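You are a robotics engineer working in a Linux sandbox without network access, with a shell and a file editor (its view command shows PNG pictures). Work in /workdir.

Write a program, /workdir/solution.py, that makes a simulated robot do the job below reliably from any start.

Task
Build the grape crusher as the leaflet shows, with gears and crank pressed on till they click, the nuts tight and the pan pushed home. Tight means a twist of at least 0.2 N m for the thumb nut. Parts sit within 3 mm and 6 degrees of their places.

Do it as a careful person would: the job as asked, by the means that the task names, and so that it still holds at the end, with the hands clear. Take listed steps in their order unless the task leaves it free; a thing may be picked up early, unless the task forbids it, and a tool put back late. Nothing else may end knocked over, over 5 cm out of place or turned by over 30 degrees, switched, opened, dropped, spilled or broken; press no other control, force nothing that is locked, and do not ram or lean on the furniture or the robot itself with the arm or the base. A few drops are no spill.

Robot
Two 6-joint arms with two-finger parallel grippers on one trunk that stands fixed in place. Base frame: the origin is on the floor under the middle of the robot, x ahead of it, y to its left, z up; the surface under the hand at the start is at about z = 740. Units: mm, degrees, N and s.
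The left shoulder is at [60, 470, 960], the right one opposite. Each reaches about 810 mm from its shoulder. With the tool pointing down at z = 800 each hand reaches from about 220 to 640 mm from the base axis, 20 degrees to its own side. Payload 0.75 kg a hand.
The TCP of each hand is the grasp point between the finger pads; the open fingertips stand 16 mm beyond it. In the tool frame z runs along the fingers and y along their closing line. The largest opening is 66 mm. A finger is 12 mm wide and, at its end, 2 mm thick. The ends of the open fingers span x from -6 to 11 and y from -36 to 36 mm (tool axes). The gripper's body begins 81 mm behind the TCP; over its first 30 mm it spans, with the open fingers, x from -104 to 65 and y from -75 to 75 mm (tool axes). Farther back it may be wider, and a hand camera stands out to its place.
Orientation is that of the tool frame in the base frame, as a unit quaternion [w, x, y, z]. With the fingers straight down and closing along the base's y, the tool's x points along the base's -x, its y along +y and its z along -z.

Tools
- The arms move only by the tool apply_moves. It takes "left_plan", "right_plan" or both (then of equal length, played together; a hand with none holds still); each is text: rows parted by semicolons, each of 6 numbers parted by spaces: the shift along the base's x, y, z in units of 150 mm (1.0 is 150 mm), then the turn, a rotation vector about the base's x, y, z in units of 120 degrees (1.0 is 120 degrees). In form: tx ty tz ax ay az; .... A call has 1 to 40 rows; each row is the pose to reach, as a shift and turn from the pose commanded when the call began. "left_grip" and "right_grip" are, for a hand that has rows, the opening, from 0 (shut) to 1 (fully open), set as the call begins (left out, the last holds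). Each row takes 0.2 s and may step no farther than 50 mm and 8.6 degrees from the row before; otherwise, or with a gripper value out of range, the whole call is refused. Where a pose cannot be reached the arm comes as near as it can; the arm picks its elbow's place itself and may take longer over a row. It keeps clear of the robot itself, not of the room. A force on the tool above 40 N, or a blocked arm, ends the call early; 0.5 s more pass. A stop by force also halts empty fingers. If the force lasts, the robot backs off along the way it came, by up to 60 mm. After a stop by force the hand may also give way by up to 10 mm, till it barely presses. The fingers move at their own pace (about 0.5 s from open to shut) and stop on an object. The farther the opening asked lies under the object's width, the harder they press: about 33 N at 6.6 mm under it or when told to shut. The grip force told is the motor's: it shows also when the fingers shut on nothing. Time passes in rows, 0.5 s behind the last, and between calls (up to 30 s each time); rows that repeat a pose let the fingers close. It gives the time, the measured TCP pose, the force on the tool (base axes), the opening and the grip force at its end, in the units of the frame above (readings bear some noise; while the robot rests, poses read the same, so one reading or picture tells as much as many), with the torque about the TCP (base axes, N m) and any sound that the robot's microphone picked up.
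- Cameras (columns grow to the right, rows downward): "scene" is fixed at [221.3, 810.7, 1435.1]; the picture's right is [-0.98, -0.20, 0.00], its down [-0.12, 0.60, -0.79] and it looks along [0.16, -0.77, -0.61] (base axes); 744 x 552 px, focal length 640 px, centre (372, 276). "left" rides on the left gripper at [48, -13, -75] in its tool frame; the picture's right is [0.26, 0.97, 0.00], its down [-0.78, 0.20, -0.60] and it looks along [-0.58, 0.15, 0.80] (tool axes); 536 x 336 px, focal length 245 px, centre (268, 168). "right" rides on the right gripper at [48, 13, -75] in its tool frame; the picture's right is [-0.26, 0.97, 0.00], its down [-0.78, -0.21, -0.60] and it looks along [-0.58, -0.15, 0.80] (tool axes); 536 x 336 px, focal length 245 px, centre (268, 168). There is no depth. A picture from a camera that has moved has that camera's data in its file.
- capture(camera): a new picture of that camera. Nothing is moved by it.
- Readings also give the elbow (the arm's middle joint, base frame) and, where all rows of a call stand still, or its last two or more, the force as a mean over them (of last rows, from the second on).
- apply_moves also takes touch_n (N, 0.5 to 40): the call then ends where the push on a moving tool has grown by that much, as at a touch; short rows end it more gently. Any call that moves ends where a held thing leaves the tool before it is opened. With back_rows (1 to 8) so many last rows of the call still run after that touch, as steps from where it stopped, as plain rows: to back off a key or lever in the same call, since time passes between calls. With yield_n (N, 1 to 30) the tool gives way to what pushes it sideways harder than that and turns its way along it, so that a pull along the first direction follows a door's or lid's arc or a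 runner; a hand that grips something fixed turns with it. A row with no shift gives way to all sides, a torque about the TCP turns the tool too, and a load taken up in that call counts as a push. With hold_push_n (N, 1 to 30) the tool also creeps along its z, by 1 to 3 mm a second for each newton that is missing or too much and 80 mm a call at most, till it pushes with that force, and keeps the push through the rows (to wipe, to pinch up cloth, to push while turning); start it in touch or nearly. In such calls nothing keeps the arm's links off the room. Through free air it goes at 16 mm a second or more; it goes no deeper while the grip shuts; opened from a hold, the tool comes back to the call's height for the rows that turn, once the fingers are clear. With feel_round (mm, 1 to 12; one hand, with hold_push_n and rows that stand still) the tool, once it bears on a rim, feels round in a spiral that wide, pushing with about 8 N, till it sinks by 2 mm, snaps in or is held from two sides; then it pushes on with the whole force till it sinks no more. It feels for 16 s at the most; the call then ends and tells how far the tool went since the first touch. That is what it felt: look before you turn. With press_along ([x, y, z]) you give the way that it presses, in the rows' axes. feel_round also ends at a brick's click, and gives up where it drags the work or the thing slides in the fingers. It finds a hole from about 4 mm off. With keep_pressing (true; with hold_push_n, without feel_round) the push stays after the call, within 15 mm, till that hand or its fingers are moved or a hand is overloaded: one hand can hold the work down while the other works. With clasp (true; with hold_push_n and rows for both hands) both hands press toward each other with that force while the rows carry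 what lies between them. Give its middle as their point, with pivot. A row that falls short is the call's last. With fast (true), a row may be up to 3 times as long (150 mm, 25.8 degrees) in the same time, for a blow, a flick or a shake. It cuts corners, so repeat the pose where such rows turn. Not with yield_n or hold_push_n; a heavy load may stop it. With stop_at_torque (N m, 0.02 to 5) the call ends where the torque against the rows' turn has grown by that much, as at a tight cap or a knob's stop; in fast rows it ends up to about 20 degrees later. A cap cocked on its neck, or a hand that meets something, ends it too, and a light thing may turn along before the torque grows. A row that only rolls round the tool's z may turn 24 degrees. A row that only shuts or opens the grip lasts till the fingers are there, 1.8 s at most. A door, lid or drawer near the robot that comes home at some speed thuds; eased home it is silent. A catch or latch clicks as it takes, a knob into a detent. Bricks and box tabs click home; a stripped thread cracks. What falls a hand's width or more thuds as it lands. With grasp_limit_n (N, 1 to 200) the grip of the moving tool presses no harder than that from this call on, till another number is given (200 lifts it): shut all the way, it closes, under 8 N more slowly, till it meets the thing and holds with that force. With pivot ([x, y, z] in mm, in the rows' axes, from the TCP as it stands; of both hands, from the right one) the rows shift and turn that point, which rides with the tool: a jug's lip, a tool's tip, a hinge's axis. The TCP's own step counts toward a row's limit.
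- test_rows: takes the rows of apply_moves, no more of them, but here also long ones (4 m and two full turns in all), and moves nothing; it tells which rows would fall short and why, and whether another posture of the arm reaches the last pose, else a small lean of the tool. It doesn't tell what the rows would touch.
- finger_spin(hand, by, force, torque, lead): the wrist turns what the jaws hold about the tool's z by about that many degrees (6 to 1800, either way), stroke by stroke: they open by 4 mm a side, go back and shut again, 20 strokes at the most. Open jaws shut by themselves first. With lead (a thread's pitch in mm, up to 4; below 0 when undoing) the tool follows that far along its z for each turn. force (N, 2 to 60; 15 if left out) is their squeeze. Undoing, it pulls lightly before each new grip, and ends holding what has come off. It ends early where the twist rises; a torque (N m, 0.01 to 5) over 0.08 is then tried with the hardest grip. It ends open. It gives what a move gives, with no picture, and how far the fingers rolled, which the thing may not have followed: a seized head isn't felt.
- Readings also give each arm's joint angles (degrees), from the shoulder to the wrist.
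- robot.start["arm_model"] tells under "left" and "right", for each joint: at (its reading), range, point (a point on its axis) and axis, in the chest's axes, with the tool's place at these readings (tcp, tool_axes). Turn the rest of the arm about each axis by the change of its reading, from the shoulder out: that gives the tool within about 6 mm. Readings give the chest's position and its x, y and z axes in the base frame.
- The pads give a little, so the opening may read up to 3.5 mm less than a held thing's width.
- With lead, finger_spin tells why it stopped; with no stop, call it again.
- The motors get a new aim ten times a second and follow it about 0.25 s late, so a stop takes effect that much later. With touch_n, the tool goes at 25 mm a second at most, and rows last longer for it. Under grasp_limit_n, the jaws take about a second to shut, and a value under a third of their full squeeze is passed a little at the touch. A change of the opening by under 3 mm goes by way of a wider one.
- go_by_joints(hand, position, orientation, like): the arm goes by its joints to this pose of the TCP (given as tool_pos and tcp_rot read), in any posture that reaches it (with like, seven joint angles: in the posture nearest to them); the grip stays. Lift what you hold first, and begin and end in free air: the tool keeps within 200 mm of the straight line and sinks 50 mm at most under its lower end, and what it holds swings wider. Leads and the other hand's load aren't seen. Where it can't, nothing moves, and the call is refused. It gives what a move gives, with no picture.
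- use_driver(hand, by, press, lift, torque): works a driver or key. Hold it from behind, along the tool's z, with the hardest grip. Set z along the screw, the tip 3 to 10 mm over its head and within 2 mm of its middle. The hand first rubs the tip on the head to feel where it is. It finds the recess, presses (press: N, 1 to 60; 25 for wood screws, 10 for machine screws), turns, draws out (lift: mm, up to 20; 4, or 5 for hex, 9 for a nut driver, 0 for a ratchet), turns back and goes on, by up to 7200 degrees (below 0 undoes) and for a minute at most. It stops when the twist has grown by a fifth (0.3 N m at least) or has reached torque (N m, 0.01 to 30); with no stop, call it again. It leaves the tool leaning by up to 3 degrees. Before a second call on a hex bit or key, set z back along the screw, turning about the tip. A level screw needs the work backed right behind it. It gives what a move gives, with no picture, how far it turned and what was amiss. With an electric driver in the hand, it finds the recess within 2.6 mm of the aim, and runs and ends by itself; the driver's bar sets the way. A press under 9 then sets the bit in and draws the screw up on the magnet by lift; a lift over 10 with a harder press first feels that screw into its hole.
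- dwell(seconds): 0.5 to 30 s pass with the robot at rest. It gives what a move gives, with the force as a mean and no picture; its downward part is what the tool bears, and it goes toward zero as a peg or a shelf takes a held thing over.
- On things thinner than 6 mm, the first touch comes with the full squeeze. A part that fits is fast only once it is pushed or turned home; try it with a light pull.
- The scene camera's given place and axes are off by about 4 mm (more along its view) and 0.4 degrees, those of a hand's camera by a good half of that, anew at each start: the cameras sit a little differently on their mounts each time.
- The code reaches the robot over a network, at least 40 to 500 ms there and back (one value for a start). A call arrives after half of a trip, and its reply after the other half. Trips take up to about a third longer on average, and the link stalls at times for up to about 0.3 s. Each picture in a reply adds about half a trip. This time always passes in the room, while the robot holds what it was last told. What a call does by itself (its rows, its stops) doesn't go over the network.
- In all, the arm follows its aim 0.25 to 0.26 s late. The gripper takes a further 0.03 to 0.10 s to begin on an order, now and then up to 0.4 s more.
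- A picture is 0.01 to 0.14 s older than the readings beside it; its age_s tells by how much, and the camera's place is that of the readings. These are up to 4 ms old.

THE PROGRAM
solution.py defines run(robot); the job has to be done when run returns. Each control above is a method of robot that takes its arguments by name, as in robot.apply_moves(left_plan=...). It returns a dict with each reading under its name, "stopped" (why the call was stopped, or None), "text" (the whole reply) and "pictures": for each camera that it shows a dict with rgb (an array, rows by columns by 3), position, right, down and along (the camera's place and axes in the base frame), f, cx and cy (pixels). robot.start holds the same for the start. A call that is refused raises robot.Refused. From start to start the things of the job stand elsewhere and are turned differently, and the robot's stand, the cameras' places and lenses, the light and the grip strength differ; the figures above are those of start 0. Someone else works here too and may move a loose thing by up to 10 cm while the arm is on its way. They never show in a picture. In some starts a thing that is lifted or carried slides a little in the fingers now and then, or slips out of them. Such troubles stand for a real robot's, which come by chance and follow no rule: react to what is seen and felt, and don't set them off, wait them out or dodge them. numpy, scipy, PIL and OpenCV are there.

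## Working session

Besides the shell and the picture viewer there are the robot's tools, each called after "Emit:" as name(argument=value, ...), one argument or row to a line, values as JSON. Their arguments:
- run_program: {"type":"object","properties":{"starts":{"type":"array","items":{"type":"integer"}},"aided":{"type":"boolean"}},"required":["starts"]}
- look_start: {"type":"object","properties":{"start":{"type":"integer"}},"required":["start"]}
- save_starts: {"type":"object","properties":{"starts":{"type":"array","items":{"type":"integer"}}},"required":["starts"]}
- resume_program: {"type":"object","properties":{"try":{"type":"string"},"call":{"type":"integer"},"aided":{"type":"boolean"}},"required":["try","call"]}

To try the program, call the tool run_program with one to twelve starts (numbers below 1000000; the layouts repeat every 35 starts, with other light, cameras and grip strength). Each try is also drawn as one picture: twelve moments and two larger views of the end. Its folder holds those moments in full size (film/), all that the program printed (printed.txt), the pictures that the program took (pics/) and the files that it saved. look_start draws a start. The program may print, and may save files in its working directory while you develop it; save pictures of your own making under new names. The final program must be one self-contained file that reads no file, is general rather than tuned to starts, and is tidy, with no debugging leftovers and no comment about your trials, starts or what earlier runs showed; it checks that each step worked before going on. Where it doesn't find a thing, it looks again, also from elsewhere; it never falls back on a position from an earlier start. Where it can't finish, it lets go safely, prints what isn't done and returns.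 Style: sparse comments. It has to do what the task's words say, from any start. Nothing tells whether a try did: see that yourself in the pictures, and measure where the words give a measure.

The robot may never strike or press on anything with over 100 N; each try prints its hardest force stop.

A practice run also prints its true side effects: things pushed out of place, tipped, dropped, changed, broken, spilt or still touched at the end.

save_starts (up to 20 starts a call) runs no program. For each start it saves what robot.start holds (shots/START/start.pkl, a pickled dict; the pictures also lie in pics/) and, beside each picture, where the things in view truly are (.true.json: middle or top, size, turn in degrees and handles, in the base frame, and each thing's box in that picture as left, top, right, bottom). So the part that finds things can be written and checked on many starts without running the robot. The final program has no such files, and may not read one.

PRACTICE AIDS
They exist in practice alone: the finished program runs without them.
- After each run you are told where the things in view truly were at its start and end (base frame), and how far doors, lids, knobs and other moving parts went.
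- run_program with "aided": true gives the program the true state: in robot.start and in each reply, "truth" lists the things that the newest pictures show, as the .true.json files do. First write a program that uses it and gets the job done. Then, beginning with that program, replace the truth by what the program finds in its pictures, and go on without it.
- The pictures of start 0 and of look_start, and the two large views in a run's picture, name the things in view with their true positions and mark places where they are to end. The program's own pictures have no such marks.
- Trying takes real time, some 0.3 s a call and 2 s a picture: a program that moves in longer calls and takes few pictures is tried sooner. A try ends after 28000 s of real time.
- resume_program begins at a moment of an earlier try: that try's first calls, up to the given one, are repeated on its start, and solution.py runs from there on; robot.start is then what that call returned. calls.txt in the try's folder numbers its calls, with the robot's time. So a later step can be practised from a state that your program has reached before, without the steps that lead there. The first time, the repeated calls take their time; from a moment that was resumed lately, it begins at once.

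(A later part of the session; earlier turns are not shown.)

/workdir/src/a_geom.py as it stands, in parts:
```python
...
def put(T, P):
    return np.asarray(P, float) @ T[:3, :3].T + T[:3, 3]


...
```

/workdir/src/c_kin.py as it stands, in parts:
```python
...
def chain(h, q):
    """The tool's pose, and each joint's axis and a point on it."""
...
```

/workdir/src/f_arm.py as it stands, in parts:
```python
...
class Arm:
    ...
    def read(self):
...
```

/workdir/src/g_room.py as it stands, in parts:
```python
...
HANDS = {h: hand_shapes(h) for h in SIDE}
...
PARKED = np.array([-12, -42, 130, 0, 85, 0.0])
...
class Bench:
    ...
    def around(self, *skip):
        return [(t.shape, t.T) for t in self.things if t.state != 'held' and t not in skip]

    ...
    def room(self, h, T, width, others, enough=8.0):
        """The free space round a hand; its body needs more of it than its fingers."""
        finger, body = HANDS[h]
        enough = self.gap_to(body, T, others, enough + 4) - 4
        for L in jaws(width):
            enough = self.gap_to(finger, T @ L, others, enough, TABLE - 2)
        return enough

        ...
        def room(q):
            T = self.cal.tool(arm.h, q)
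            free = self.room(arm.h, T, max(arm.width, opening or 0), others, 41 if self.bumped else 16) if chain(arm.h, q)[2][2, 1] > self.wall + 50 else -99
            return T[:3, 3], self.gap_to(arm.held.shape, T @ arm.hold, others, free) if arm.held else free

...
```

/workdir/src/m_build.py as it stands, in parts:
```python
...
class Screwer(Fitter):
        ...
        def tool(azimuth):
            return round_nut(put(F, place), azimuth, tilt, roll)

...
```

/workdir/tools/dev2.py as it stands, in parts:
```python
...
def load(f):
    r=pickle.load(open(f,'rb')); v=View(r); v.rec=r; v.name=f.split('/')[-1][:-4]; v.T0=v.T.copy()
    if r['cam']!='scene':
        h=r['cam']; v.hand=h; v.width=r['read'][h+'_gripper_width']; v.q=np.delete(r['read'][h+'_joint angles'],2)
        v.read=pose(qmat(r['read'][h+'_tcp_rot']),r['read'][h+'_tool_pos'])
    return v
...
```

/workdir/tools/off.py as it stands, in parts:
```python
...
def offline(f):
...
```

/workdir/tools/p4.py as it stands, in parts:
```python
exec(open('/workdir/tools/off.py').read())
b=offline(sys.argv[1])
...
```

```bash
cd /workdir && cat src/m_build.py
```

```text
# ---------------------------------------------------------------- screwing

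AXIS, NUT = 100.6, 135.8


def round_nut(centre, azimuth, tilt, roll):
    R = leaning(azimuth, tilt, roll)
    return pose(R, centre + 2.5 * Z + 4 * R[:, 2] - R @ TIP)


class Screwer(Fitter):
    """Turns a nut down its stud in strokes of the whole hand about the stud."""

    def stroke(self, nut):
        """The arm, the azimuths, the tilt and the roll of the best clockwise stroke round a nut."""
        centre, others, options = put(self.frame.T, [*nut.local[:2, 3], NUT]), self.around(nut), []
        azimuths = np.arange(360, -360, -6)
        for arm, tilt, roll in itertools.product(self.arms.values(), range(0, 65, 8), (0, 180)):
            T = np.array([round_nut(centre, a, tilt, roll) for a in azimuths[:60]])
            q, high = (self.cal.roughly(arm.h, at(0, 0, z) @ T) for z in (0, 10))
            cost = np.maximum(strain(q), strain(high)) + 2 * np.maximum(1 - (q[:, 4] - 10) / 30, 0) ** 2
            room = np.array([self.room(arm.h, U, 38, others, 6) if c < 2 else 0 for U, c in zip(T, cost)])
            q, cost, room = np.tile(q, (2, 1)), np.tile(cost, 2), np.tile(room, 2)
            for first in range(60):
                last = first
                while last - first < 34 and room[last] > 2 and room[last + 1] > 2 and np.abs(q[last + 1] - q[last]).max() < 16:
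                    last += 1
                    seconds = 4 + (last - first) * 0.3
                    price = seconds / (last - first) + 0.3 * cost[first:last + 1].max() + 0.05 * (6 - room[first:last + 1].min())
                    options.append((price, arm, azimuths[first:last + 1], tilt, roll))
        for _, arm, turns, tilt, roll in sorted(options, key=lambda o: o[0]):
            T = round_nut(centre + 8 * Z, turns[len(turns) // 2], tilt, roll)
            if np.isfinite(strain(self.cal.roughly(arm.h, T @ at(0, 0, -STAND_OFF)))) and self.room(arm.h, T @ at(0, 0, -20), 38, others) > 2:
                return arm, turns, tilt, roll
        raise Trouble('no hand can turn a nut')

    def screw(self, nut):
        """Turns a nut till it takes a twist well over what is asked."""
        arm, azimuths, tilt, roll = self.stroke(nut)
        say('    stroke', arm.h, azimuths[0], azimuths[-1], tilt, roll)
        middle, place, turned, stops = len(azimuths) // 2, nut.local[:3, 3].copy(), 0, 0

        def tool(azimuth):
            return round_nut(put(F, place), azimuth, tilt, roll)

        def arc(*turns):
            return [arm.joints(tool(a)) for a in turns]

        def azimuth_now():
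            return min(np.linspace(azimuths[0], azimuths[-1], 200), key=lambda a: -np.trace(leaning(a, tilt, roll).T @ arm.T[:3, :3]))

        F = self.frame.T
        self.travel(arm, tool(azimuths[middle]) @ at(0, 0, -STAND_OFF), 38)
        F, arm.inside, now = self.frame_in(self.snap(arm)), arm.T[:3, 3], azimuths[middle]
        arm.follow(arm.line(tool(now)))
        unseen = np.inf
        while stops < (2 if place[2] < NUT + 2.5 else 5) and turned < 12 * 360:
            if arm.follow(arc(now, *azimuths[azimuths > now][::-1])):
                raise Trouble('the fingers met something beside a nut')
            if unseen > 300 or stops:
                view, unseen = self.snap(arm, False), 0
                F, found = self.frame_in(view, [(nut.shape, nut.T)]), self.found_at(nut, [view], at(*place[:2], NUT - 2), Z, 12)
                place[2] = place[2] if found is None else np.clip(found[2, 3], NUT - 1, 146)
                nut.local = at(*place)
            arm.settle(tool(azimuths[0]), TIP, 2.3, Z, 2, 9)
            arm.grip(0)
            if not 21 < arm.width < 28:
                raise Trouble('the fingers did not close on a nut as they should')
            stop = arm.follow(arc(*azimuths[1:]), force=-Z * (7 if place[2] > NUT + 4 else 2), free=False, stop_at_torque=0.3)
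            now = azimuth_now()
            say('    turn', int(turned), float(place[2]), 'w', arm.width, 'by', float(azimuths[0] - now), 'tip', put(inv(F) @ arm.T, TIP) - place, arm.force, arm.torque, (stop or '')[:60], truth(self, 'nut', place))
            stops = stops + 1 if stop and 'torque' in stop else 0
            turned, unseen = turned + max(azimuths[0] - now, 20), unseen + max(azimuths[0] - now, 20)
            arm.relax(38)
        tight = turned < 12 * 360
        if abs(now - azimuths[middle]) > 12:
            arm.follow(arc(*np.linspace(now, azimuths[middle], 2 + int(abs(now - azimuths[middle]) / 6))))
        self.draw_back(arm)
        say('    screwed', tight, float(turned))
        if not tight:
            raise Trouble('a nut does not get tight')


# ---------------------------------------------------------------- the leaflet's steps

class Builder(Screwer):
    def pick(self, kind, goals):
        """The part of a kind that is easiest to get to its goal; one that is held or already at the frame comes first."""
        things = [t for t in self.things if t.kind == kind and t.state != 'built']
        things = [t for t in things if t.state == 'held' or t.anchor == 'frame'] or things
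        if not things:
            raise Trouble('a %s is not found' % kind)
        if len(things) > 1:
            things.sort(key=lambda t: min(self.plan(t, goals)[1], 12) + norm(t.T[:3, 3] - goals[0].T[:3, 3]) / 300 + 4 * t.failures)
        things[0].failures += 1
        return things[0]

    def clear_way(self, zone, *kept):
        """Moves the loose parts out of a box in front of the frame."""
        zone = Shape([zone], 30), self.frame.T
        for thing in self.things:
            if thing.state != 'fixed' and thing.kind in COUNT and thing not in kept and (thing.state == 'held' or apart(thing.shape, thing.T, *zone, 1) < 1):
                self.put_aside(thing, [zone])

    def press_home(self, thing, view, home, way, span, points):
        """Checks a part that has been let go, and pushes it on while it stands out."""
        for force in (4, 7, None):
            if self.in_place(thing, view, home, way, span):
                return
            out = (thing.local - home)[:3, 3] @ way
            if not force or out < 1.5 or angle(thing.local[:3, 0] * np.sign(thing.local[0, 0]), X) > 15:
                raise Trouble('a %s does not sit right' % thing.kind)
            view = self.snap(self.poke(points, -way, out + 2, force, thing))

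    def lower(self, kind, home, goals, entry, engaged, points, turn=1.3, lead=0):
        """Lowers a part from the height at which it could first touch, lets it go once it is engaged, and sees that it is down."""
        thing, view = self.pick(kind, goals), None
        if thing.state == 'held' or thing.anchor != 'frame' or thing.failures % 3 == 0:
            arm, local = self.offer(thing, goals)
            self.seat(arm, local, lead * Z, -Z, entry - local[2, 3], max(engaged - local[2, 3], 1.5), turn)
            view = self.leave_at(arm, min(home @ spins(kind), key=lambda T: norm(gap(T, local)[:3])))
        self.press_home(thing, view, home, Z, entry - home[2, 3], points)

    def put_pan(self):
        pan, home, handle = self.pick('pan', []), at(-6, 0, 31), [[-79.6, 0, 31]]
        if pan.anchor != 'frame' or pan.state == 'held' or pan.failures % 3 == 0:
            if pan.state != 'held':
                self.clear_way(box(-205, -56, -62, 62, 0, 80), pan)
            arm, local = self.offer(pan, [self.goal(pose(rot(Y, 2), [-60, 0, 33.5]), -54 * X)], 16 * Z - 6 * X)
            self.seat(arm, local, 50 * X, X, 46, 4)
            arm.shift(arm.T[:3, 3] - 3 * Z, free=False)
            self.let_go(arm, self.frame.T @ at(-60, 0, 31), 'frame')
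        view = self.snap(self.poke(handle, X, -6 - pan.local[0, 3], 4, pan))
        pan.local = home
        self.press_home(pan, view, home, -X, 56, handle)

    def put_block(self, x, y):
        home = at(x, y, 96)
        goals = [self.goal(shifted(home, 2 * Z), 32 * Z), self.goal(at(x, y, 118.8), 12 * Z, 10)]
        self.lower('block', home, goals, 123.3, 118, [[x + dx, y + dy, 95] for dx in (-2, -5, -7.5) for dy in (0, 2.5, -2.5)], lead=-8)

    def put_roller(self, kind, y):
        goals = [self.goal(at(0, y, AXIS + d), (34 - d) * Z, d / 5) for d in (0, 3, 6, 9, 12)]
        self.lower(kind, at(0, y, AXIS), goals, 130, 105, [[0, y, AXIS + 19.6]])

    def put_bar(self, x):
        goals = [self.goal(pose(rot(Y, -r), [x, 0, 121]), 28 * Z, r / 2) for r in (0, 4, 8)]
        self.lower('bar', at(x, 0, 117), goals, 141.5, 130, [[x, y, 126] for y in (0, 15, -15)], 0.45)

    def put_hopper(self):
        self.lower('hopper', at(0, 0, 126), [self.goal(at(0, 0, 129), 21 * Z)], 142, 135, [[0, y, 127.7] for y in (65, -65)], 0.45)

    def press_on(self, thing, goals, lead, depth):
        """Slides a gear or the crank on its shaft, turning it to and fro where teeth meet, and presses till it clicks."""
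        arm, local = self.offer(thing, goals, -8 * X)
        clicks = self.link.clicks
        F = self.seat(arm, shifted(local, (7 - depth) * X), lead * X, X, 7, 3)
        point, ahead = put(arm.hold, lead * X), F[:3, 0]
        for a in (0, 7, -7, 13, -13, 4, -4):
            T = F @ local @ pose(rot(X, a)) @ inv(arm.hold)
            if a:
                arm.follow(arm.line(shifted(T, -ahead * (left + 2.5))), 10, free=False)
            left = arm.slide(T, point, ahead, 1.5)
            say('    slide', a, float(left), arm.force, truth(self, thing.kind))
            if left < 5:
                break
        for force in (5, 8, 11):
            if self.link.clicks == clicks:
                arm.push(force * (ahead - 0.25 * Z), point, ahead)
                say('    push', force, gap(inv(F) @ arm.T @ arm.hold, local), arm.force, self.link.clicks - clicks)
        arm.relax()
        self.cal.loosen('frame', 2, 1)
        if self.link.clicks == clicks:
            arm.worn = True
            raise Trouble('the %s does not click' % thing.kind)
        local = local @ pose(rot(X, a))
        view, thing.state = self.leave_at(arm, local), 'built'
        found = self.found_at(thing, [view], local, -X, depth)
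        thing.local = local if found is None else pose(found[:3, :3], local[:3, 3])

    def put_gear(self, kind, y):
        mate = [t.local for t in self.things if t.kind.endswith('gear') and t.state == 'built']
        phases = [15 - math.degrees(math.atan2(mate[0][2, 1], mate[0][1, 1]))] if mate else range(0, 30, 6)
        depth = 10 if y > 0 else 30.2
        self.press_on(self.pick(kind, []), [self.goal(pose(rot(X, a), [-65.7, y, AXIS]), -(depth + 7) * X) for a in phases], 5, depth)

    def put_nut(self, x, y):
        nut = next((t for t in self.things if t.kind == 'nut' and t.anchor and t.state != 'held' and norm(t.local[:2, 3] - [x, y]) < 9), None)
        if not nut:
            goals = [self.goal(at(x, y, 142.5), 16 * Z)]
            nut = self.pick('nut', goals)
            arm, local = self.offer(nut, goals)
            self.seat(arm, local, -8 * Z, -Z, 7.5, 2.5)
            self.leave_at(arm, at(x, y, 142))
        self.screw(nut)
        nut.state = 'built'

    def put_crank(self):
        goals = [self.goal(pose(rot(X, a), [-80.3, -21, AXIS]), -27 * X, (a / 60) ** 2) for a in range(-48, 49, 12)]
        self.press_on(self.pick('crank', []), goals, 9, 19.4)

    def steps(self):
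        return ([('pan', self.put_pan)]
                + [('block%d' % n, lambda p=p: self.put_block(*p)) for n, p in enumerate(itertools.product((50, -50), (21, -21)))]
                + [('short', lambda: self.put_roller('short roller', 21)), ('long', lambda: self.put_roller('long roller', -21))]
                + [('bar0', lambda: self.put_bar(50)), ('bar1', lambda: self.put_bar(-50))]
                + [('yellow', lambda: self.put_gear('yellow gear', 21)), ('red', lambda: self.put_gear('red gear', -21))]
                + [('hopper', self.put_hopper)] + [('nut%d' % n, lambda p=p: self.put_nut(*p)) for n, p in enumerate(STUDS)] + [('crank', self.put_crank)])
```

```bash
cd /workdir && cat src/d_view.py src/e_calib.py
```

```text
# ---------------------------------------------------------------- pictures

class View:
    """A picture with its camera's pose (camera to base)."""

    def __init__(self, pic):
        self.rgb = np.asarray(pic['rgb'])
        self.f, self.c = pic['f'], np.array([pic['cx'] - 0.5, pic['cy'] - 0.5])
        U, _, Vt = np.linalg.svd(np.array([pic['right'], pic['down'], pic['along']], float).T)
        self.T = pose(U @ Vt, pic['position'])
        self.h, self.w = self.rgb.shape[:2]
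        self.free = np.ones((self.h, self.w), bool)
        self.beside = self.free
        self.fingers = []
        self.img = cv2.GaussianBlur(self.rgb.astype(np.float32), (0, 0), 0.6)
        self.maps = {}

    @property
    def eye(self):
        return self.T[:3, 3]

    def pixel(self, Q):
        return Q[..., :2] / np.maximum(Q[..., 2:], 1.0) * self.f + self.c

    def project(self, P):
        return self.pixel(put(inv(self.T), P))

    def rays(self, uv):
        uv = (np.asarray(uv, float) - self.c) / self.f
        return np.concatenate([uv, np.ones_like(uv[..., :1])], -1) @ self.T[:3, :3].T

    def on_plane(self, uv, z):
        d = self.rays(uv)
        return self.eye + d * ((z - self.eye[2]) / d[..., 2:])

    def clear(self, uv, mask=None):
        u, v = np.rint(uv[..., 0]).astype(int), np.rint(uv[..., 1]).astype(int)
        inside = (u >= 3) & (u < self.w - 3) & (v >= 3) & (v < self.h - 3)
        return inside & (self.free if mask is None else mask)[np.clip(v, 0, self.h - 1), np.clip(u, 0, self.w - 1)]

    def sample(self, uv, img=None):
        uv = uv.astype(np.float32)
        return cv2.remap(self.img if img is None else img, uv[..., 0], uv[..., 1], cv2.INTER_LINEAR, borderMode=cv2.BORDER_REPLICATE)

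    def cover(self, things, grow=0):
        """The pixels that these (shape, pose) pairs cover."""
        mask = np.zeros((self.h, self.w), np.uint8)
        for shape, T in things:
            C = inv(self.T) @ T
            for S in shape.solids:
                Q = put(C, S)
                ahead = Q[:, 2] > 5
                if not ahead.any():
                    continue
                A, B = Q[ahead, None], Q[None, ~ahead]
                cut = A + (B - A) * (A[..., 2:] - 5) / (A[..., 2:] - B[..., 2:])
                uv = np.clip(self.pixel(np.vstack([Q[ahead], cut.reshape(-1, 3)])), -3e4, 3e4)
                cv2.fillConvexPoly(mask, cv2.convexHull(np.rint(uv * 8).astype(np.int32)), 1, shift=3)
        return (cv2.dilate(mask, disc(grow)) if grow else mask) > 0

    def set_fingers(self, tool, width):
        self.fingers = [(FINGER, tool @ L) for L in jaws(width)]
        mask = self.cover(self.fingers).astype(np.uint8)
        self.free = cv2.dilate(mask, disc(3)) == 0
        self.beside = self.free | (cv2.erode(mask, disc(3)) > 0)

    def place(self, T):
        change = T @ inv(self.T)
        self.T, self.fingers = T, [(s, change @ F) for s, F in self.fingers]

    def edge_power(self):
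        """How surely each pixel lies on an edge, and twice the direction across it."""
        gx, gy = (cv2.Sobel(self.img, cv2.CV_32F, k, 1 - k, scale=0.2) for k in (1, 0))
        xx, yy, xy = (gx * gx).sum(2), (gy * gy).sum(2), (gx * gy).sum(2)
        size = np.sqrt((xx + yy) / (self.img.mean(2) / 200 + 0.15))
        return size ** 2 / (size ** 2 + 16.0 ** 2) * (size > 0.75 * cv2.dilate(size, disc(1))) * self.beside, np.arctan2(2 * xy, xx - yy)

    def edge_maps(self, blur):
        """For eight directions, how much more edge there is near each pixel than is usual around it."""
        if blur not in self.maps:
            power, way = self.edge_power()
            maps = []
            for k in range(8):
                e = (power * np.maximum(np.cos(way - k * np.pi / 4), 0) ** 3).astype(np.float32)
                e = cv2.GaussianBlur(cv2.dilate(e, disc(blur)), (0, 0), 0.4 + 0.4 * blur)
                maps.append(e - 0.6 * cv2.GaussianBlur(e, (0, 0), 3 + 3 * blur))
            self.maps[blur] = np.array(maps)
        return self.maps[blur]


def disc(r):
    return cv2.getStructuringElement(cv2.MORPH_ELLIPSE, (2 * r + 1, 2 * r + 1))


def jaws(width):
    return [at(0, width / 2, 0), pose(np.diag([1, -1, 1.0]), [0, -width / 2, 0])]


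def find_edges(view, uv, normal, reach, mask=None):
    """Along each normal, the offsets in pixels and the strengths of the three strongest steps in colour."""
    s = np.arange(-reach - 1.5, reach + 1.6, 0.5)
    line = uv[:, None] + normal[:, None] * s[:, None]
    side = normal[:, None, ::-1] * [1, -1]
    strip = sum(view.sample(line + side * k) for k in (-1.2, 0, 1.2)) / 3
    step = np.linalg.norm(strip[:, 3:] - strip[:, :-3], axis=2)
    step /= np.sqrt((strip[:, 3:] + strip[:, :-3]).mean(2) / 200 + 0.15)
    a, b, c = step[:, :-2], step[:, 1:-1], step[:, 2:]
    where = (s[2:-3] + 0.25) + 0.25 * (a - c) / np.minimum(a - 2 * b + c, -1e-6)
    peak = (b > a) & (b >= c) & view.clear(line[:, 2:-3], mask)
    power = np.where(peak, b * b / (b * b + 14.0 ** 2) * (0.7 + 0.3 * np.minimum(b / 60, 1)), 0)
    best = np.argsort(-power, axis=1)[:, :3]
    return np.clip(np.take_along_axis(where, best, 1), -99, 99), np.take_along_axis(power, best, 1)


def nearest_edge(error, power, sigma):
    """Each sample's likely edge offset, and how far to trust it."""
    like = power ** 2 * np.exp(-0.5 * (error / sigma) ** 2)
    total = like.sum(1)
    return (like * error).sum(1) / (total + 1e-12), total / (total + 0.08)


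class Sight:
    """The edge samples of a shape that a view shows."""

    def __init__(self, view, shape, T, others=(), near=False):
        self.view, self.shape = view, shape
        self.mask = view.beside if near else view.free
        i, outline = shape.seen(put(inv(T), view.eye))
        Q = put(inv(view.T) @ T, shape.P[i])
        ok = (Q[:, 2] > 8) & view.clear(view.pixel(Q), self.mask)
        self.whole = max(shape.length[i].sum(), 1e-6)
        for other, U in list(others) + (view.fingers if near else []):
            to, centre = put(T, shape.mid) - view.eye, put(U, other.mid) - view.eye
            miss = centre - to * np.clip(centre @ to / (to @ to), 0, 1)
            if ok.any() and norm(miss) < shape.radius + other.radius:
                ok[ok] = ~other.hides(put(inv(U), view.eye), put(inv(U) @ T, shape.P[i[ok]]), 0.5 if other is FINGER else -0.6)
        self.i, self.outline = i[ok], outline[ok]
        self.share = shape.length[self.i].sum() / self.whole

    def lines(self, T):
        """Each sample's place in the camera's frame, its pixel, its normal and its length in pixels."""
        C = inv(self.view.T) @ T
        Q = put(C, self.shape.P[self.i])
        uv = self.view.pixel(Q)
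        along = (self.view.pixel(Q + 0.1 * self.shape.T[self.i] @ C[:3, :3].T) - uv) * 10
        return Q, uv, unit(along)[:, ::-1] * [1, -1], np.linalg.norm(along, axis=1) * self.shape.length[self.i]

    def terms(self, T, sigma):
        """Normal equations for a change of pose, the share of the edges that are found, and their length in pixels."""
        if len(self.i) < 4:
            return np.zeros((6, 6)), np.zeros(6), 0.0, 0.0
        view = self.view
        Q, uv, n, size = self.lines(T)
        error, trust = nearest_edge(*find_edges(view, uv, n, max(3, round(2.5 * sigma)), self.mask), sigma)
        a = (np.c_[n, -(n * Q[:, :2]).sum(1) / Q[:, 2]] * view.f / Q[:, 2:]) @ view.T[:3, :3].T
        J = np.hstack([np.cross(self.shape.P[self.i] @ T[:3, :3].T, a) * math.pi / 180, a])
        size = np.minimum(size, 14) * np.where(self.outline, 1, 0.6)
        w = trust * size / (8 * sigma ** 2)
        return J.T @ (J * w[:, None]), J.T @ (w * error), trust @ size / size.sum(), size.sum()

    def scores(self, T, shifts, blur):
        """How well these edges lie on the picture's after each shift in pixels."""
        if len(self.i) < 8:
            return np.zeros(len(shifts))
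        _, uv, n, size = self.lines(T)
        size = np.minimum(size, 14) * np.where(self.outline, 1, 0.6)
        pick = np.searchsorted(np.cumsum(size), (np.arange(100) + 0.5) / 100 * size.sum())
        k = np.rint(np.arctan2(n[pick, 1], n[pick, 0]) * 8 / np.pi).astype(int) % 8
        u, v = (np.clip(np.rint(uv[pick, j, None] + shifts[:, j]).astype(int), 0, end - 1) for j, end in enumerate((self.view.w, self.view.h)))
        return self.view.edge_maps(blur)[k[:, None], v, u].mean(0)


def lattice(*axes):
    return np.stack(np.meshgrid(*axes, indexing='ij'), -1).reshape(-1, len(axes)).astype(float)


def rank(shape, views, guesses, shifts, blur, others=(), near=False):
    """The guesses, each moved by the shift that suits all views best, the likeliest first."""
    middle = put(guesses[0], shape.mid)
    cloud = middle + lattice(*[np.linspace(-1, 1, 5) * shape.radius] * 2, [0, shape.radius / 3])
    before = [[(o, U) for o, U in others if o.hides(put(inv(U), v.eye), put(inv(U), cloud), -0.6).any()] for v in views]
    pixels = [v.project(middle + shifts) - v.project(middle) for v in views]
    found = []
    for T in guesses:
        sights = [Sight(v, shape, T, o, near) for v, o in zip(views, before)]
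        score = sum(s.scores(T, uv, blur) * s.share for s, uv in zip(sights, pixels)) / (sum(s.share for s in sights) + 0.1)
        found.append((score.max(), shifted(T, shifts[score.argmax()])))
    return [T for _, T in sorted(found, key=lambda f: -f[0])]


class Fit:
    """A shape's pose fitted to the edges in some views, from a guess with covariance doubt."""

    def __init__(self, shape, views, T, doubt, sigmas=(3, 2, 1.4, 1, 0.8, 0.8), others=(), near=False, prior=None, slack=spread(0.12, 0.3)):
        prior = T if prior is None else prior
        loose, own = np.linalg.inv(doubt), slack
        offsets = np.zeros((len(views), 6))
        for n, sigma in enumerate(sigmas):
            if n % 3 == 0:
                sights = [Sight(v, shape, T, others, near) for v in views]
            terms = [s.terms(moved(T, d), sigma) for s, d in zip(sights, offsets)]
            soft = [np.linalg.inv(np.eye(6) + t[0] @ own) for t in terms]
            pulls = [t[1] + t[0] @ d for t, d in zip(terms, offsets)]
            self.info = sum(S @ t[0] for S, t in zip(soft, terms))
            pull = sum(S @ g for S, g in zip(soft, pulls))
            step = np.linalg.solve(self.info + loose, pull + loose @ gap(prior, T))
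            offsets = np.array([own @ S @ (g - t[0] @ step) for S, g, t in zip(soft, pulls, terms)])
            self.pull = pull - self.info @ step
            T = moved(T, step)
        self.T, self.doubt = T, np.linalg.inv(self.info + loose)
        self.size = sum(t[3] for t in terms)
        self.support = sum(t[2] * t[3] for t in terms) / max(self.size, 1e-6)
        self.share = max(s.share for s in sights)
        self.sights = sights
        d = gap(T, prior)
        self.strain = d @ loose @ d


# ---------------------------------------------------------------- where the hands and cameras truly are

def nominal_mount(h):
    s = SIDE[h]
    along = unit([-0.577, -0.1527 * s, 0.8024])
    right = unit(np.cross(along, Z))
    return pose(np.array([right, np.cross(along, right), along]).T, [47.75, 12.7 * s, -75.3])


class Calibration:
    """Joint offsets, sag, bases and camera mounts, and the fixtures' places, fitted to all that was seen."""

    ARM = np.r_[1.5, 1.5, 1.5, 3, 3, 3, 0.7, 0.7, 0.7, 0.7, 0.1, 0.1, 0.1, 2.5, 2.5, 2.5, 0.2, 0.2, 0.2, 1.5, 1.5, 2.5]
    AT = {'left': 0, 'right': 22, 'frame': 44, 'roller board': 47, 'hopper board': 50}

    def __init__(self):
        self.cov = np.diag(np.r_[self.ARM, self.ARM, 30, 30, 4, np.tile([2.5, 2.5, 0.8], 2)] ** 2)
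        self.x = np.zeros(len(self.cov))
        self.base = {h: nominal_mount(h) for h in SIDE}
        self.seen, self.prior = [], (self.x, self.cov)

    def loosen(self, name, shift, turn):
        """Allows for a fixture having been moved since it was last seen."""
        k = self.AT[name] + np.arange(3)
        self.cov = self.cov.copy()
        self.cov[k, k] += np.square([shift, shift, turn])
        self.seen, self.prior = [], (self.x, self.cov)

    def offsets(self, h, q, x):
        a = x[self.AT[h]:]
        return a[:6] + np.r_[0, a[6:10], 0] * leverage(h, q)

    def stand(self, h, x):
        d = x[self.AT[h] + 10:self.AT[h] + 16]
        return shifted(about(shoulder(h), rmat(d[:3])), d[3:])

    def tool(self, h, q, x=None):
        x = self.x if x is None else x
        return self.stand(h, x) @ fk(h, q + self.offsets(h, q, x))

    def roughly(self, h, T):
        return ik(h, inv(self.stand(h, self.x)) @ T) - self.x[self.AT[h]:self.AT[h] + 6]

    def joints(self, h, T):
        """The readings at which the tool truly is at T."""
        q = ik(h, inv(self.stand(h, self.x)) @ T)
        if not np.isfinite(q).all():
            raise Trouble('a pose is out of reach')
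        return q - self.offsets(h, q - self.offsets(h, q, self.x), self.x)

    def mount(self, h, x=None):
        d = (self.x if x is None else x)[self.AT[h] + 16:self.AT[h] + 22]
        return self.base[h] @ pose(rmat(d[:3]), d[3:])

    def camera(self, h, q, x=None):
        return self.tool(h, q, x) @ self.mount(h, x)

    def fixture(self, name, x=None):
        d = (self.x if x is None else x)[self.AT[name]:]
        return moved(self.base[name], np.array([0, 0, d[2], d[0], d[1], 0]))

    def relative(self, camera, q, name, x):
        if name == 'fingers':
            return inv(self.mount(camera, x))
        return inv(self.camera(camera, q, x)) @ self.fixture(name, x)

    def slopes(self, camera, q, name, eye):
        """How the pose at which a camera at eye would find a thing changes with each unknown."""
        T = eye @ self.relative(camera, q, name, self.x)
        J = np.zeros((6, len(self.x)))
        k = self.AT[camera]
        columns = list(range(k, k + 22))
        for j in columns[16:] if name == 'fingers' else columns + [self.AT[name] + i for i in range(3)]:
            x = self.x.copy()
            x[j] += 0.01
            J[:, j] = gap(eye @ self.relative(camera, q, name, x), T) / 0.01
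        return T, J

    def expect(self, view, name):
        T, J = self.slopes(view.hand, view.q, name, view.T)
        return T, J @ self.cov @ J.T + spread(0.12, 0.3)

    def add(self, view, name, fit):
        """Takes in a fit of a fixture or the fingers. Each is linearised where it is added, and again by solve."""
        self.seen.append([view.hand, view.q, name, view.T, fit.T, fit.info, fit.pull, None])
        self.solve(1 if len(self.seen) > 12 else len(self.seen))

    def solve(self, latest):
        for _ in range(2):
            H = np.linalg.inv(self.prior[1])
            g = H @ self.prior[0]
            for n, item in enumerate(self.seen):
                camera, q, name, eye, found, info, pull, _ = item
                if n >= len(self.seen) - latest:
                    T, J = self.slopes(camera, q, name, eye)
                    item[-1] = J.T @ info @ J, J.T @ (pull + info @ (gap(found, T) + J @ self.x))
                H, g = H + item[-1][0], g + item[-1][1]
            self.cov = np.linalg.inv(H)
            self.x = self.cov @ g


def locate(view, shape, T, doubt, others=(), slack=spread(0.12, 0.3)):
    """Fits a shape whose place in the picture may be off by many pixels."""
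    to = put(T, shape.mid) - view.eye
    lever = np.hstack([np.cross(np.eye(3), put(T, shape.mid) - T[:3, 3]).T * math.pi / 180, np.eye(3)])
    across = view.T[:3, :2].T @ lever
    wide = math.sqrt(np.linalg.eigvalsh(across @ doubt @ across.T)[-1]) * view.f / norm(to)
    roll = math.sqrt(unit(to) @ doubt[:3, :3] @ unit(to))
    if wide < 1.6 and roll < 0.8:
        return Fit(shape, [view], T, doubt, others=others, slack=slack)
    n = int(min(wide + 2, 25))
    sight, guesses, shifts = Sight(view, shape, T, others), [], lattice(*[np.arange(-n, n + 1) * 3] * 2)
    for a in np.arange(-round(roll), round(roll) + 1) * 2.5:
        U = about(view.eye, rot(unit(to), a)) @ T
        score = sight.scores(U, shifts, 3)
        ray = view.rays(view.project(put(T, shape.mid)) + shifts[score.argmax()])
        guesses.append((score.max(), about(view.eye, onto(to, ray)) @ U))
    guesses.sort(key=lambda g: -g[0])
    fits = [Fit(shape, [view], U, doubt, (6, 5, 4, 3, 2.4, 2, 1.4, 1, 0.8), others, prior=T, slack=slack) for _, U in guesses[:3]]
    return max(fits, key=lambda f: f.support - 0.004 * f.strain)


def fit_fingers(view, cal, width):
    """Finds the camera's mount from the outlines of the open fingers."""
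    T, doubt = cal.expect(view, 'fingers')
    pair = Shape([put(L, FINGER.solids[0]) for L in jaws(width)], 2)
    x, y, z = pair.P.T
    ridge = np.abs(y) - width / 2 > 0.3 * (16 - z)
    pair.keep((z > -30) & (x > 0) & ridge | (z > -50) & (x < 0) & ~ridge | (z > 15))
    fit = Fit(pair, [view], T, doubt, (10, 8, 6, 5, 4, 3, 2, 1.4, 1, 0.8, 0.8, 0.8), slack=spread(0.15, [0.2, 0.2, 0.9], view.T[:3, :3]))
    if fit.support > 0.45:
        cal.add(view, 'fingers', fit)
    return fit
```

```bash
cd /workdir && tools/sm.sh 034 | cut -c1-400; cat tools/st.sh tools/off.py tools/sm.sh tools/lg.sh; ls runs/034_start14 | head -30; tail -5 runs/034_start14/log.txt; cat runs/034_start14/printed.txt | tail
```

```text
start0: stock@120 
    6 CRASH Traceback (most recent call last):
    1 GAVE UP pan
start1: stock@97 
    6 CRASH Traceback (most recent call last):
    1 GAVE UP pan
start12: stock@90 
    6 TROUBLE pan the right arm finds no free way
    1 GAVE UP pan
start13: stock@73 
    6 CRASH Traceback (most recent call last):
    1 GAVE UP pan
start14: stock@83 
start17: stock@145 
    1 TROUBLE pan the fingers did not close on a pan as they should
    5 CRASH Traceback (most recent call last):
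    1 GAVE UP pan
start2: stock@108 
    1 TROUBLE pan the left arm was stopped on its way: stopped in row 9 (left hand): the held thing left the tool; t
    1 TROUBLE pan a pan has gone astray
    1 TROUBLE pan the left arm was stopped on its way: stopped in row 15 (left hand): the held thing left the tool; 
    1 TROUBLE pan a pan has gone astray
    2 CRASH Traceback (most recent call last):
    1 GAVE UP pan
start28: 
start32: stock@79 
    6 CRASH Traceback (most recent call last):
    1 GAVE UP pan
start5: stock@82 
    6 CRASH Traceback (most recent call last):
    1 GAVE UP pan
start7: stock@72 
    6 CRASH Traceback (most recent call last):
    1 GAVE UP pan
start9: stock@97 pan@268 block0@421 block1@487 block2@538 block3@582 short@630 long@666 bar0@765 bar1@828 yellow@880 
    1 CRASH Traceback (most recent call last):
    6 TROUBLE red no grasp gets a red gear to its place
    1 GAVE UP red
#!/bin/bash
# st.sh test dir ck [extra python lines] : build a resume solution
cd /workdir
python - "$2" "$3" > /tmp/state.py <<'P'
import sys,base64,pickle
raw=open('/workdir/runs/%s/ck_%s.pkl'%(sys.argv[1],sys.argv[2]),'rb').read()
print('\nSTATE = %r\nAFTER = %r'%(base64.b64encode(raw),sys.argv[2]))
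print('resume at call',pickle.loads(raw)['n'],file=sys.stderr)
P
cat src/[a-n]_*.py src/x_dev.py src/$1.py /tmp/state.py > solution.py; echo "$4" >> solution.py; python -c "import ast;ast.parse(open('solution.py').read())"
exec(open('/workdir/tools/dev2.py').read())
def say(*a): print(*a)
def leg(g): return '%s:%s/w%d/lean%d' % (g.station.role, g.arm.h[0], g.width, angle(g.T[:3, 2], -Z))
_x=open('/workdir/src/x_dev.py').read(); exec(_x[_x.index('def restore'):].split('\n#--')[0])
class Still(Exception): pass
def offline(f):
    st=pickle.load(open(f,'rb')); start={}
    for h,d in st['arms'].items():
        T=fk(h,d['q']); x,y,z,w=Rotation.from_matrix(T[:3,:3]).as_quat()
        start.update({h+'_tcp_rot':[w,x,y,z],h+'_tool_pos':T[:3,3],h+'_joint angles':np.insert(d['q'],2,0),h+'_force':[0,0,0],h+'_wrist_torque':[0,0,0],h+'_gripper_width':d['width']})
    R=type('R',(),dict(start=start))(); b=Builder(R); restore(b,st)
    for a in b.arms.values():
        def follow(path,*x,a=a,**k): a.q=np.array(path[-1]); print('  follow',a.h,len(path),a.T[:3,3])
        a.follow=follow; a.set_posture=lambda q:None
    return b
#!/bin/bash
# sm.sh NNN : one line of steps per start, then its troubles
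for d in /workdir/runs/$1_start*; do echo -n "${d##*_}: "; grep -h "== checkpoint" $d/log.txt | awk '{printf "%s@%d ", $3, $7}'; echo; grep -h "TROUBLE\|GAVE\|CRASH\|TIME UP" $d/log.txt | cut -c1-${W:-110} | uniq -c | sed 's/^ */    /'; done
#!/bin/bash
# lg.sh dir [from-checkpoint]
sed -n "/== checkpoint ${2:-stock}/,\$p" /workdir/runs/$1/log.txt | grep -v "^  view\|    cal " | cut -c1-${W:-230}
cal.pkl
calls.txt
ck_stock.pkl
film
film.png
log.txt
moves.pkl
pics
printed.txt
solution.py
v000.pkl
v001.pkl
v002.pkl
v003.pkl
v004.pkl
v005.pkl
v006.pkl
v007.pkl
v008.pkl
v009.pkl
v010.pkl
v011.pkl
v012.pkl
v013.pkl
v014.pkl
v015.pkl
v016.pkl
v017.pkl
v018.pkl
v019.pkl
  close_on pan width 2.20 of 2 miss [-0.06  0.24 -0.48] 
  view 22 left t 117.20 call 51
  best_plan pan held [416.68 363.25 771.3 ] 0.31 [('start:l/w2/l1', 'goal:l/w2/l2')] 
  view 23 left t 125.10 call 53
  view 24 left t 126.80 call 55
```

```bash
cd /workdir && cat runs/034_start14/printed.txt | head; tail -8 runs/034_start14/calls.txt | cut -c1-600; grep -A14 CRASH runs/034_start9/log.txt | cut -c1-200; echo; tail -30 runs/034_start28/printed.txt | cut -c1-200; tail -5 runs/034_start28/log.txt
```

```text
49 115.5 s apply_moves
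50 117.2 s apply_moves
51 117.3 s capture
52 125.1 s apply_moves
53 125.2 s capture
54 126.8 s apply_moves
55 127.2 s capture
56 128.6 s apply_moves
CRASH Traceback (most recent call last):
  File "solution.py", line 2428, in run
    step(); break
    ~~~~^^
  File "solution.py", line 2236, in put_pan
    self.seat(arm, local, 50 * X, X, 46, 4)
    ~~~~~~~~~^^^^^^^^^^^^^^^^^^^^^^^^^^^^^^
  File "solution.py", line 2030, in seat
    say('    peck to', miss, 'left', float(left), 'seen', off, arm.force, truth(self, arm.held.kind))
                                                                          ~~~~~^^^^^^^^^^^^^^^^^^^^^
  File "solution.py", line 2407, in truth
    return 'T%s y%d t%d' % (np.round(t['centre'] - TRUTH.get('frame', 0)).astype(int).tolist(), t['yaw'], t.get('tilt')) if t else ''
                                     ~~~~~~~~~~~~^~~~~~~~~~~~~~~~~~~~~~~
TypeError: unsupported operand type(s) for -: 'list' and 'int'


Traceback (most recent call last):
  File "solution.py", line 2418, in run
    b.take_stock()
    ~~~~~~~~~~~~^^
  File "solution.py", line 1490, in take_stock
    self.begin()
    ~~~~~~~~~~^^
  File "solution.py", line 1214, in begin
    self.survey(self.views)
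    ~~~~~~~~~~~^^^^^^^^^^^^
  File "solution.py", line 1268, in survey
    self.travel(arm, T[k], None if arm.held else 66)
    ~~~~~~~~~~~^^^^^^^^^^^^^^^^^^^^^^^^^^^^^^^^^^^^^
  File "solution.py", line 1051, in travel
    self.park(self.other(arm))
    ~~~~~~~~~^^^^^^^^^^^^^^^^^
  File "solution.py", line 1047, in park
    self.route(arm, PARKED)
    ~~~~~~~~~~^^^^^^^^^^^^^
  File "solution.py", line 1101, in route
    raise Trouble('the %s arm finds no free way' % arm.h)
<run_path>.Trouble: the right arm finds no free way
  view 13 right t 56.00 call 29
    cal frame sup 0.87 size 1796 strain 4.92 [ 0.11  0.04  0.03 -0.67 -0.03  0.7 ]
  view 14 right t 58.60 call 31
    cal frame sup 0.81 size 1812 strain 3.52 [ 0.03 -0.17 -0.08  0.73 -0.51  0.3 ]
  view 15 right t 62.30 call 33
```

```bash
cd /workdir && W=200 tools/lg.sh 034_start9 bar1 | tail -32; W=200 tools/lg.sh 034_start12 | head -20
```

```text
  close_on yellow gear width 44.40 of 45.40 miss [0.87 1.1  1.5 ] 
  best_plan yellow gear held [ 507.77 -330.7   794.98] 1.21 [('start:r/w45/l50', 'goal:r/w45/l49')] 
    frame [-0.2  -0.14  0.15  0.21 -1.63  0.89]
    peck from [ 0.53 -0.04  0.29 -8.7   0.38  0.18] aside [ 0.  0. -0.]
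    peck to [-5.05  0.14 -0.31] left 5.05 seen [ 1.    0.11  0.41 -5.36 -0.22 -0.64] [-1.7 -1.2  0.9] T[-74, 21, 100] y-90 t91
    peck from [ 0.03  0.02  0.32 -9.49 -0.15  0.28] aside [-0.  -0.2  0.4]
    peck to [0.67 0.46 0.18] left -0.67 seen [-0.34 -0.08  0.08  1.32  0.64  0.29] [-3.6 -8.3 -0.1] T[-67, 22, 101] y-90 t91
    slide 0 0.46 [-3.9 -7.5 -0.2] T[-66, 21, 101] y-90 t91
  TEXT 449 heard: snap
    push 5 [-0.24 -0.1   0.14  1.31  0.5  -0.01] [-10.3  -6.5   2.1] 1
    found yellow gear 0.80 602 [-0.61  0.31 -0.19 -0.08  0.53  0.34]
== checkpoint yellow call 453 t 880.60
  best_plan red gear loose [ 508.41 -395.21  795.3 ] 3.93 [('start:r/w45/l24', 'goal:r/w45/l57')] 
  close_on red gear width 44.50 of 45.40 miss [ 0.91 -0.12 -0.43] 
  best_plan red gear held [ 508.69 -395.43  795.28] inf [] 
TROUBLE red no grasp gets a red gear to its place
  regain done t 893.30 
  best_plan red gear held [ 508.69 -395.43  795.28] inf [] 
TROUBLE red no grasp gets a red gear to its place
  regain done t 893.30 
  best_plan red gear held [ 508.69 -395.43  795.28] inf [] 
TROUBLE red no grasp gets a red gear to its place
  regain done t 893.30 
  best_plan red gear held [ 508.69 -395.43  795.28] inf [] 
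TROUBLE red no grasp gets a red gear to its place
  regain done t 893.30 
  best_plan red gear held [ 508.69 -395.43  795.28] inf [] 
TROUBLE red no grasp gets a red gear to its place
  regain done t 893.30 
  best_plan red gear held [ 508.69 -395.43  795.28] inf [] 
TROUBLE red no grasp gets a red gear to its place
GAVE UP red
== checkpoint stock call 44 t 90.20
  inspect ('block',) [340.9  -27.94 747.87] -> block [341.61 -28.46 748.12] [-0.   -0.01  1.  ] 0.68 0.81 
  best_plan block loose [341.61 -28.46 748.12] 0.00 [('start:r/w18/l0', 'table:r/w18/l0')] 
  close_on block width 16.90 of 18 miss [ 0.52  0.65 -0.23] 
  best_plan block held [341.63 -28.75 748.34] 0.00 [('start:r/w18/l0', 'table:r/w18/l0')] 
  set_down done t 147.60 
  ! inspect the right arm finds no free way
TROUBLE pan the right arm finds no free way
  regain done t 147.60 
  ! inspect the right arm finds no free way
TROUBLE pan the right arm finds no free way
  regain done t 147.60 
  ! inspect the right arm finds no free way
TROUBLE pan the right arm finds no free way
  regain done t 147.60 
  ! inspect the right arm finds no free way
TROUBLE pan the right arm finds no free way
  regain done t 147.60 
  ! inspect the right arm finds no free way
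TROUBLE pan the right arm finds no free way
```

```bash
cd /workdir && cat > /tmp/d5.py <<'E'
exec(open('/workdir/tools/off.py').read())
b=offline('/workdir/runs/034_start12/ck_stock.pkl')
import glob
f=sorted(glob.glob('/workdir/runs/034_start12/v*.pkl'))[-1]
r=pickle.load(open(f,'rb'))
print(r['hand'],r['q'],r['width'], b.wall, b.frame.T[:3,3])
arm=b.arms['right']; arm.q=r['q']; arm.width=r['width']
b.arms['left'].q=PARKED.copy()
print(arm.T, chain('right',arm.q)[2][2], chain('right',PARKED)[2][2])
print(b.room('right',arm.T,arm.width,b.around(),40), b.room('right',b.cal.tool('right',PARKED),66,b.around(),40))
for k in np.linspace(0,1,11):
    q=arm.q+(PARKED-arm.q)*k
    T=b.cal.tool('right',q)
    print(k, T[:3,3], b.room('right',T,arm.width,b.around(),40), chain('right',q)[2][2], put(T,HANDS['right'][1].V).min(0))
E
python /tmp/d5.py
```

```text
right [ -4.85  42.18  75.88  -1.95  62.46 130.78] 40.3 -634.2190605211076 [533.54   1.35 740.  ]
[[   0.7     0.72    0.    569.7 ]
 [   0.72   -0.7     0.   -519.55]
 [   0.01    0.     -1.    801.37]
 [   0.      0.      0.      1.  ]] [ 304.66 -490.76 1142.21] [ -92.96 -437.49 1222.75]
16.92633955275562 40
0.0 [ 569.7  -519.55  801.37] 16.92633955275562 [ 304.66 -490.76 1142.21] [ 477.33 -613.29  872.41]
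0.1 [ 549.66 -523.12  849.54] 2.8042351591313945 [ 275.2  -490.97 1176.19] [ 470.81 -627.41  921.09]
0.2 [ 524.24 -525.51  893.43] -5.354117543482744 [ 241.15 -489.93 1205.52] [ 444.41 -635.57  963.96]
0.30000000000000004 [ 494.17 -526.61  932.39] -7.169962056329723 [ 203.26 -487.58 1229.55] [ 413.06 -637.39 1001.73]
0.4 [ 460.29 -526.37  965.84] -6.586777961732992 [ 162.38 -483.86 1247.78] [ 378.27 -636.81 1034.16]
0.5 [ 423.5  -524.8   993.35] -5.4064974586466406 [ 119.43 -478.8  1259.81] [ 339.54 -635.63 1060.44]
0.6000000000000001 [ 384.73 -521.94 1014.61] 2.1925608261362868 [  75.34 -472.47 1265.37] [ 302.42 -628.03 1080.69]
0.7000000000000001 [ 344.96 -517.89 1029.47] 15.909263640771883 [  31.1  -464.98 1264.35] [ 267.74 -614.31 1094.97]
0.8 [ 305.15 -512.82 1037.89] 35.163861786650955 [ -12.33 -456.5  1256.78] [ 228.28 -595.06 1103.37]
0.9 [ 266.25 -506.92 1040.  ] 40 [ -53.98 -447.25 1242.81] [ 189.23 -583.61 1103.8 ]
1.0 [ 229.17 -500.43 1036.06] 40 [ -92.96 -437.49 1222.75] [ 152.47 -577.97 1098.26]
```

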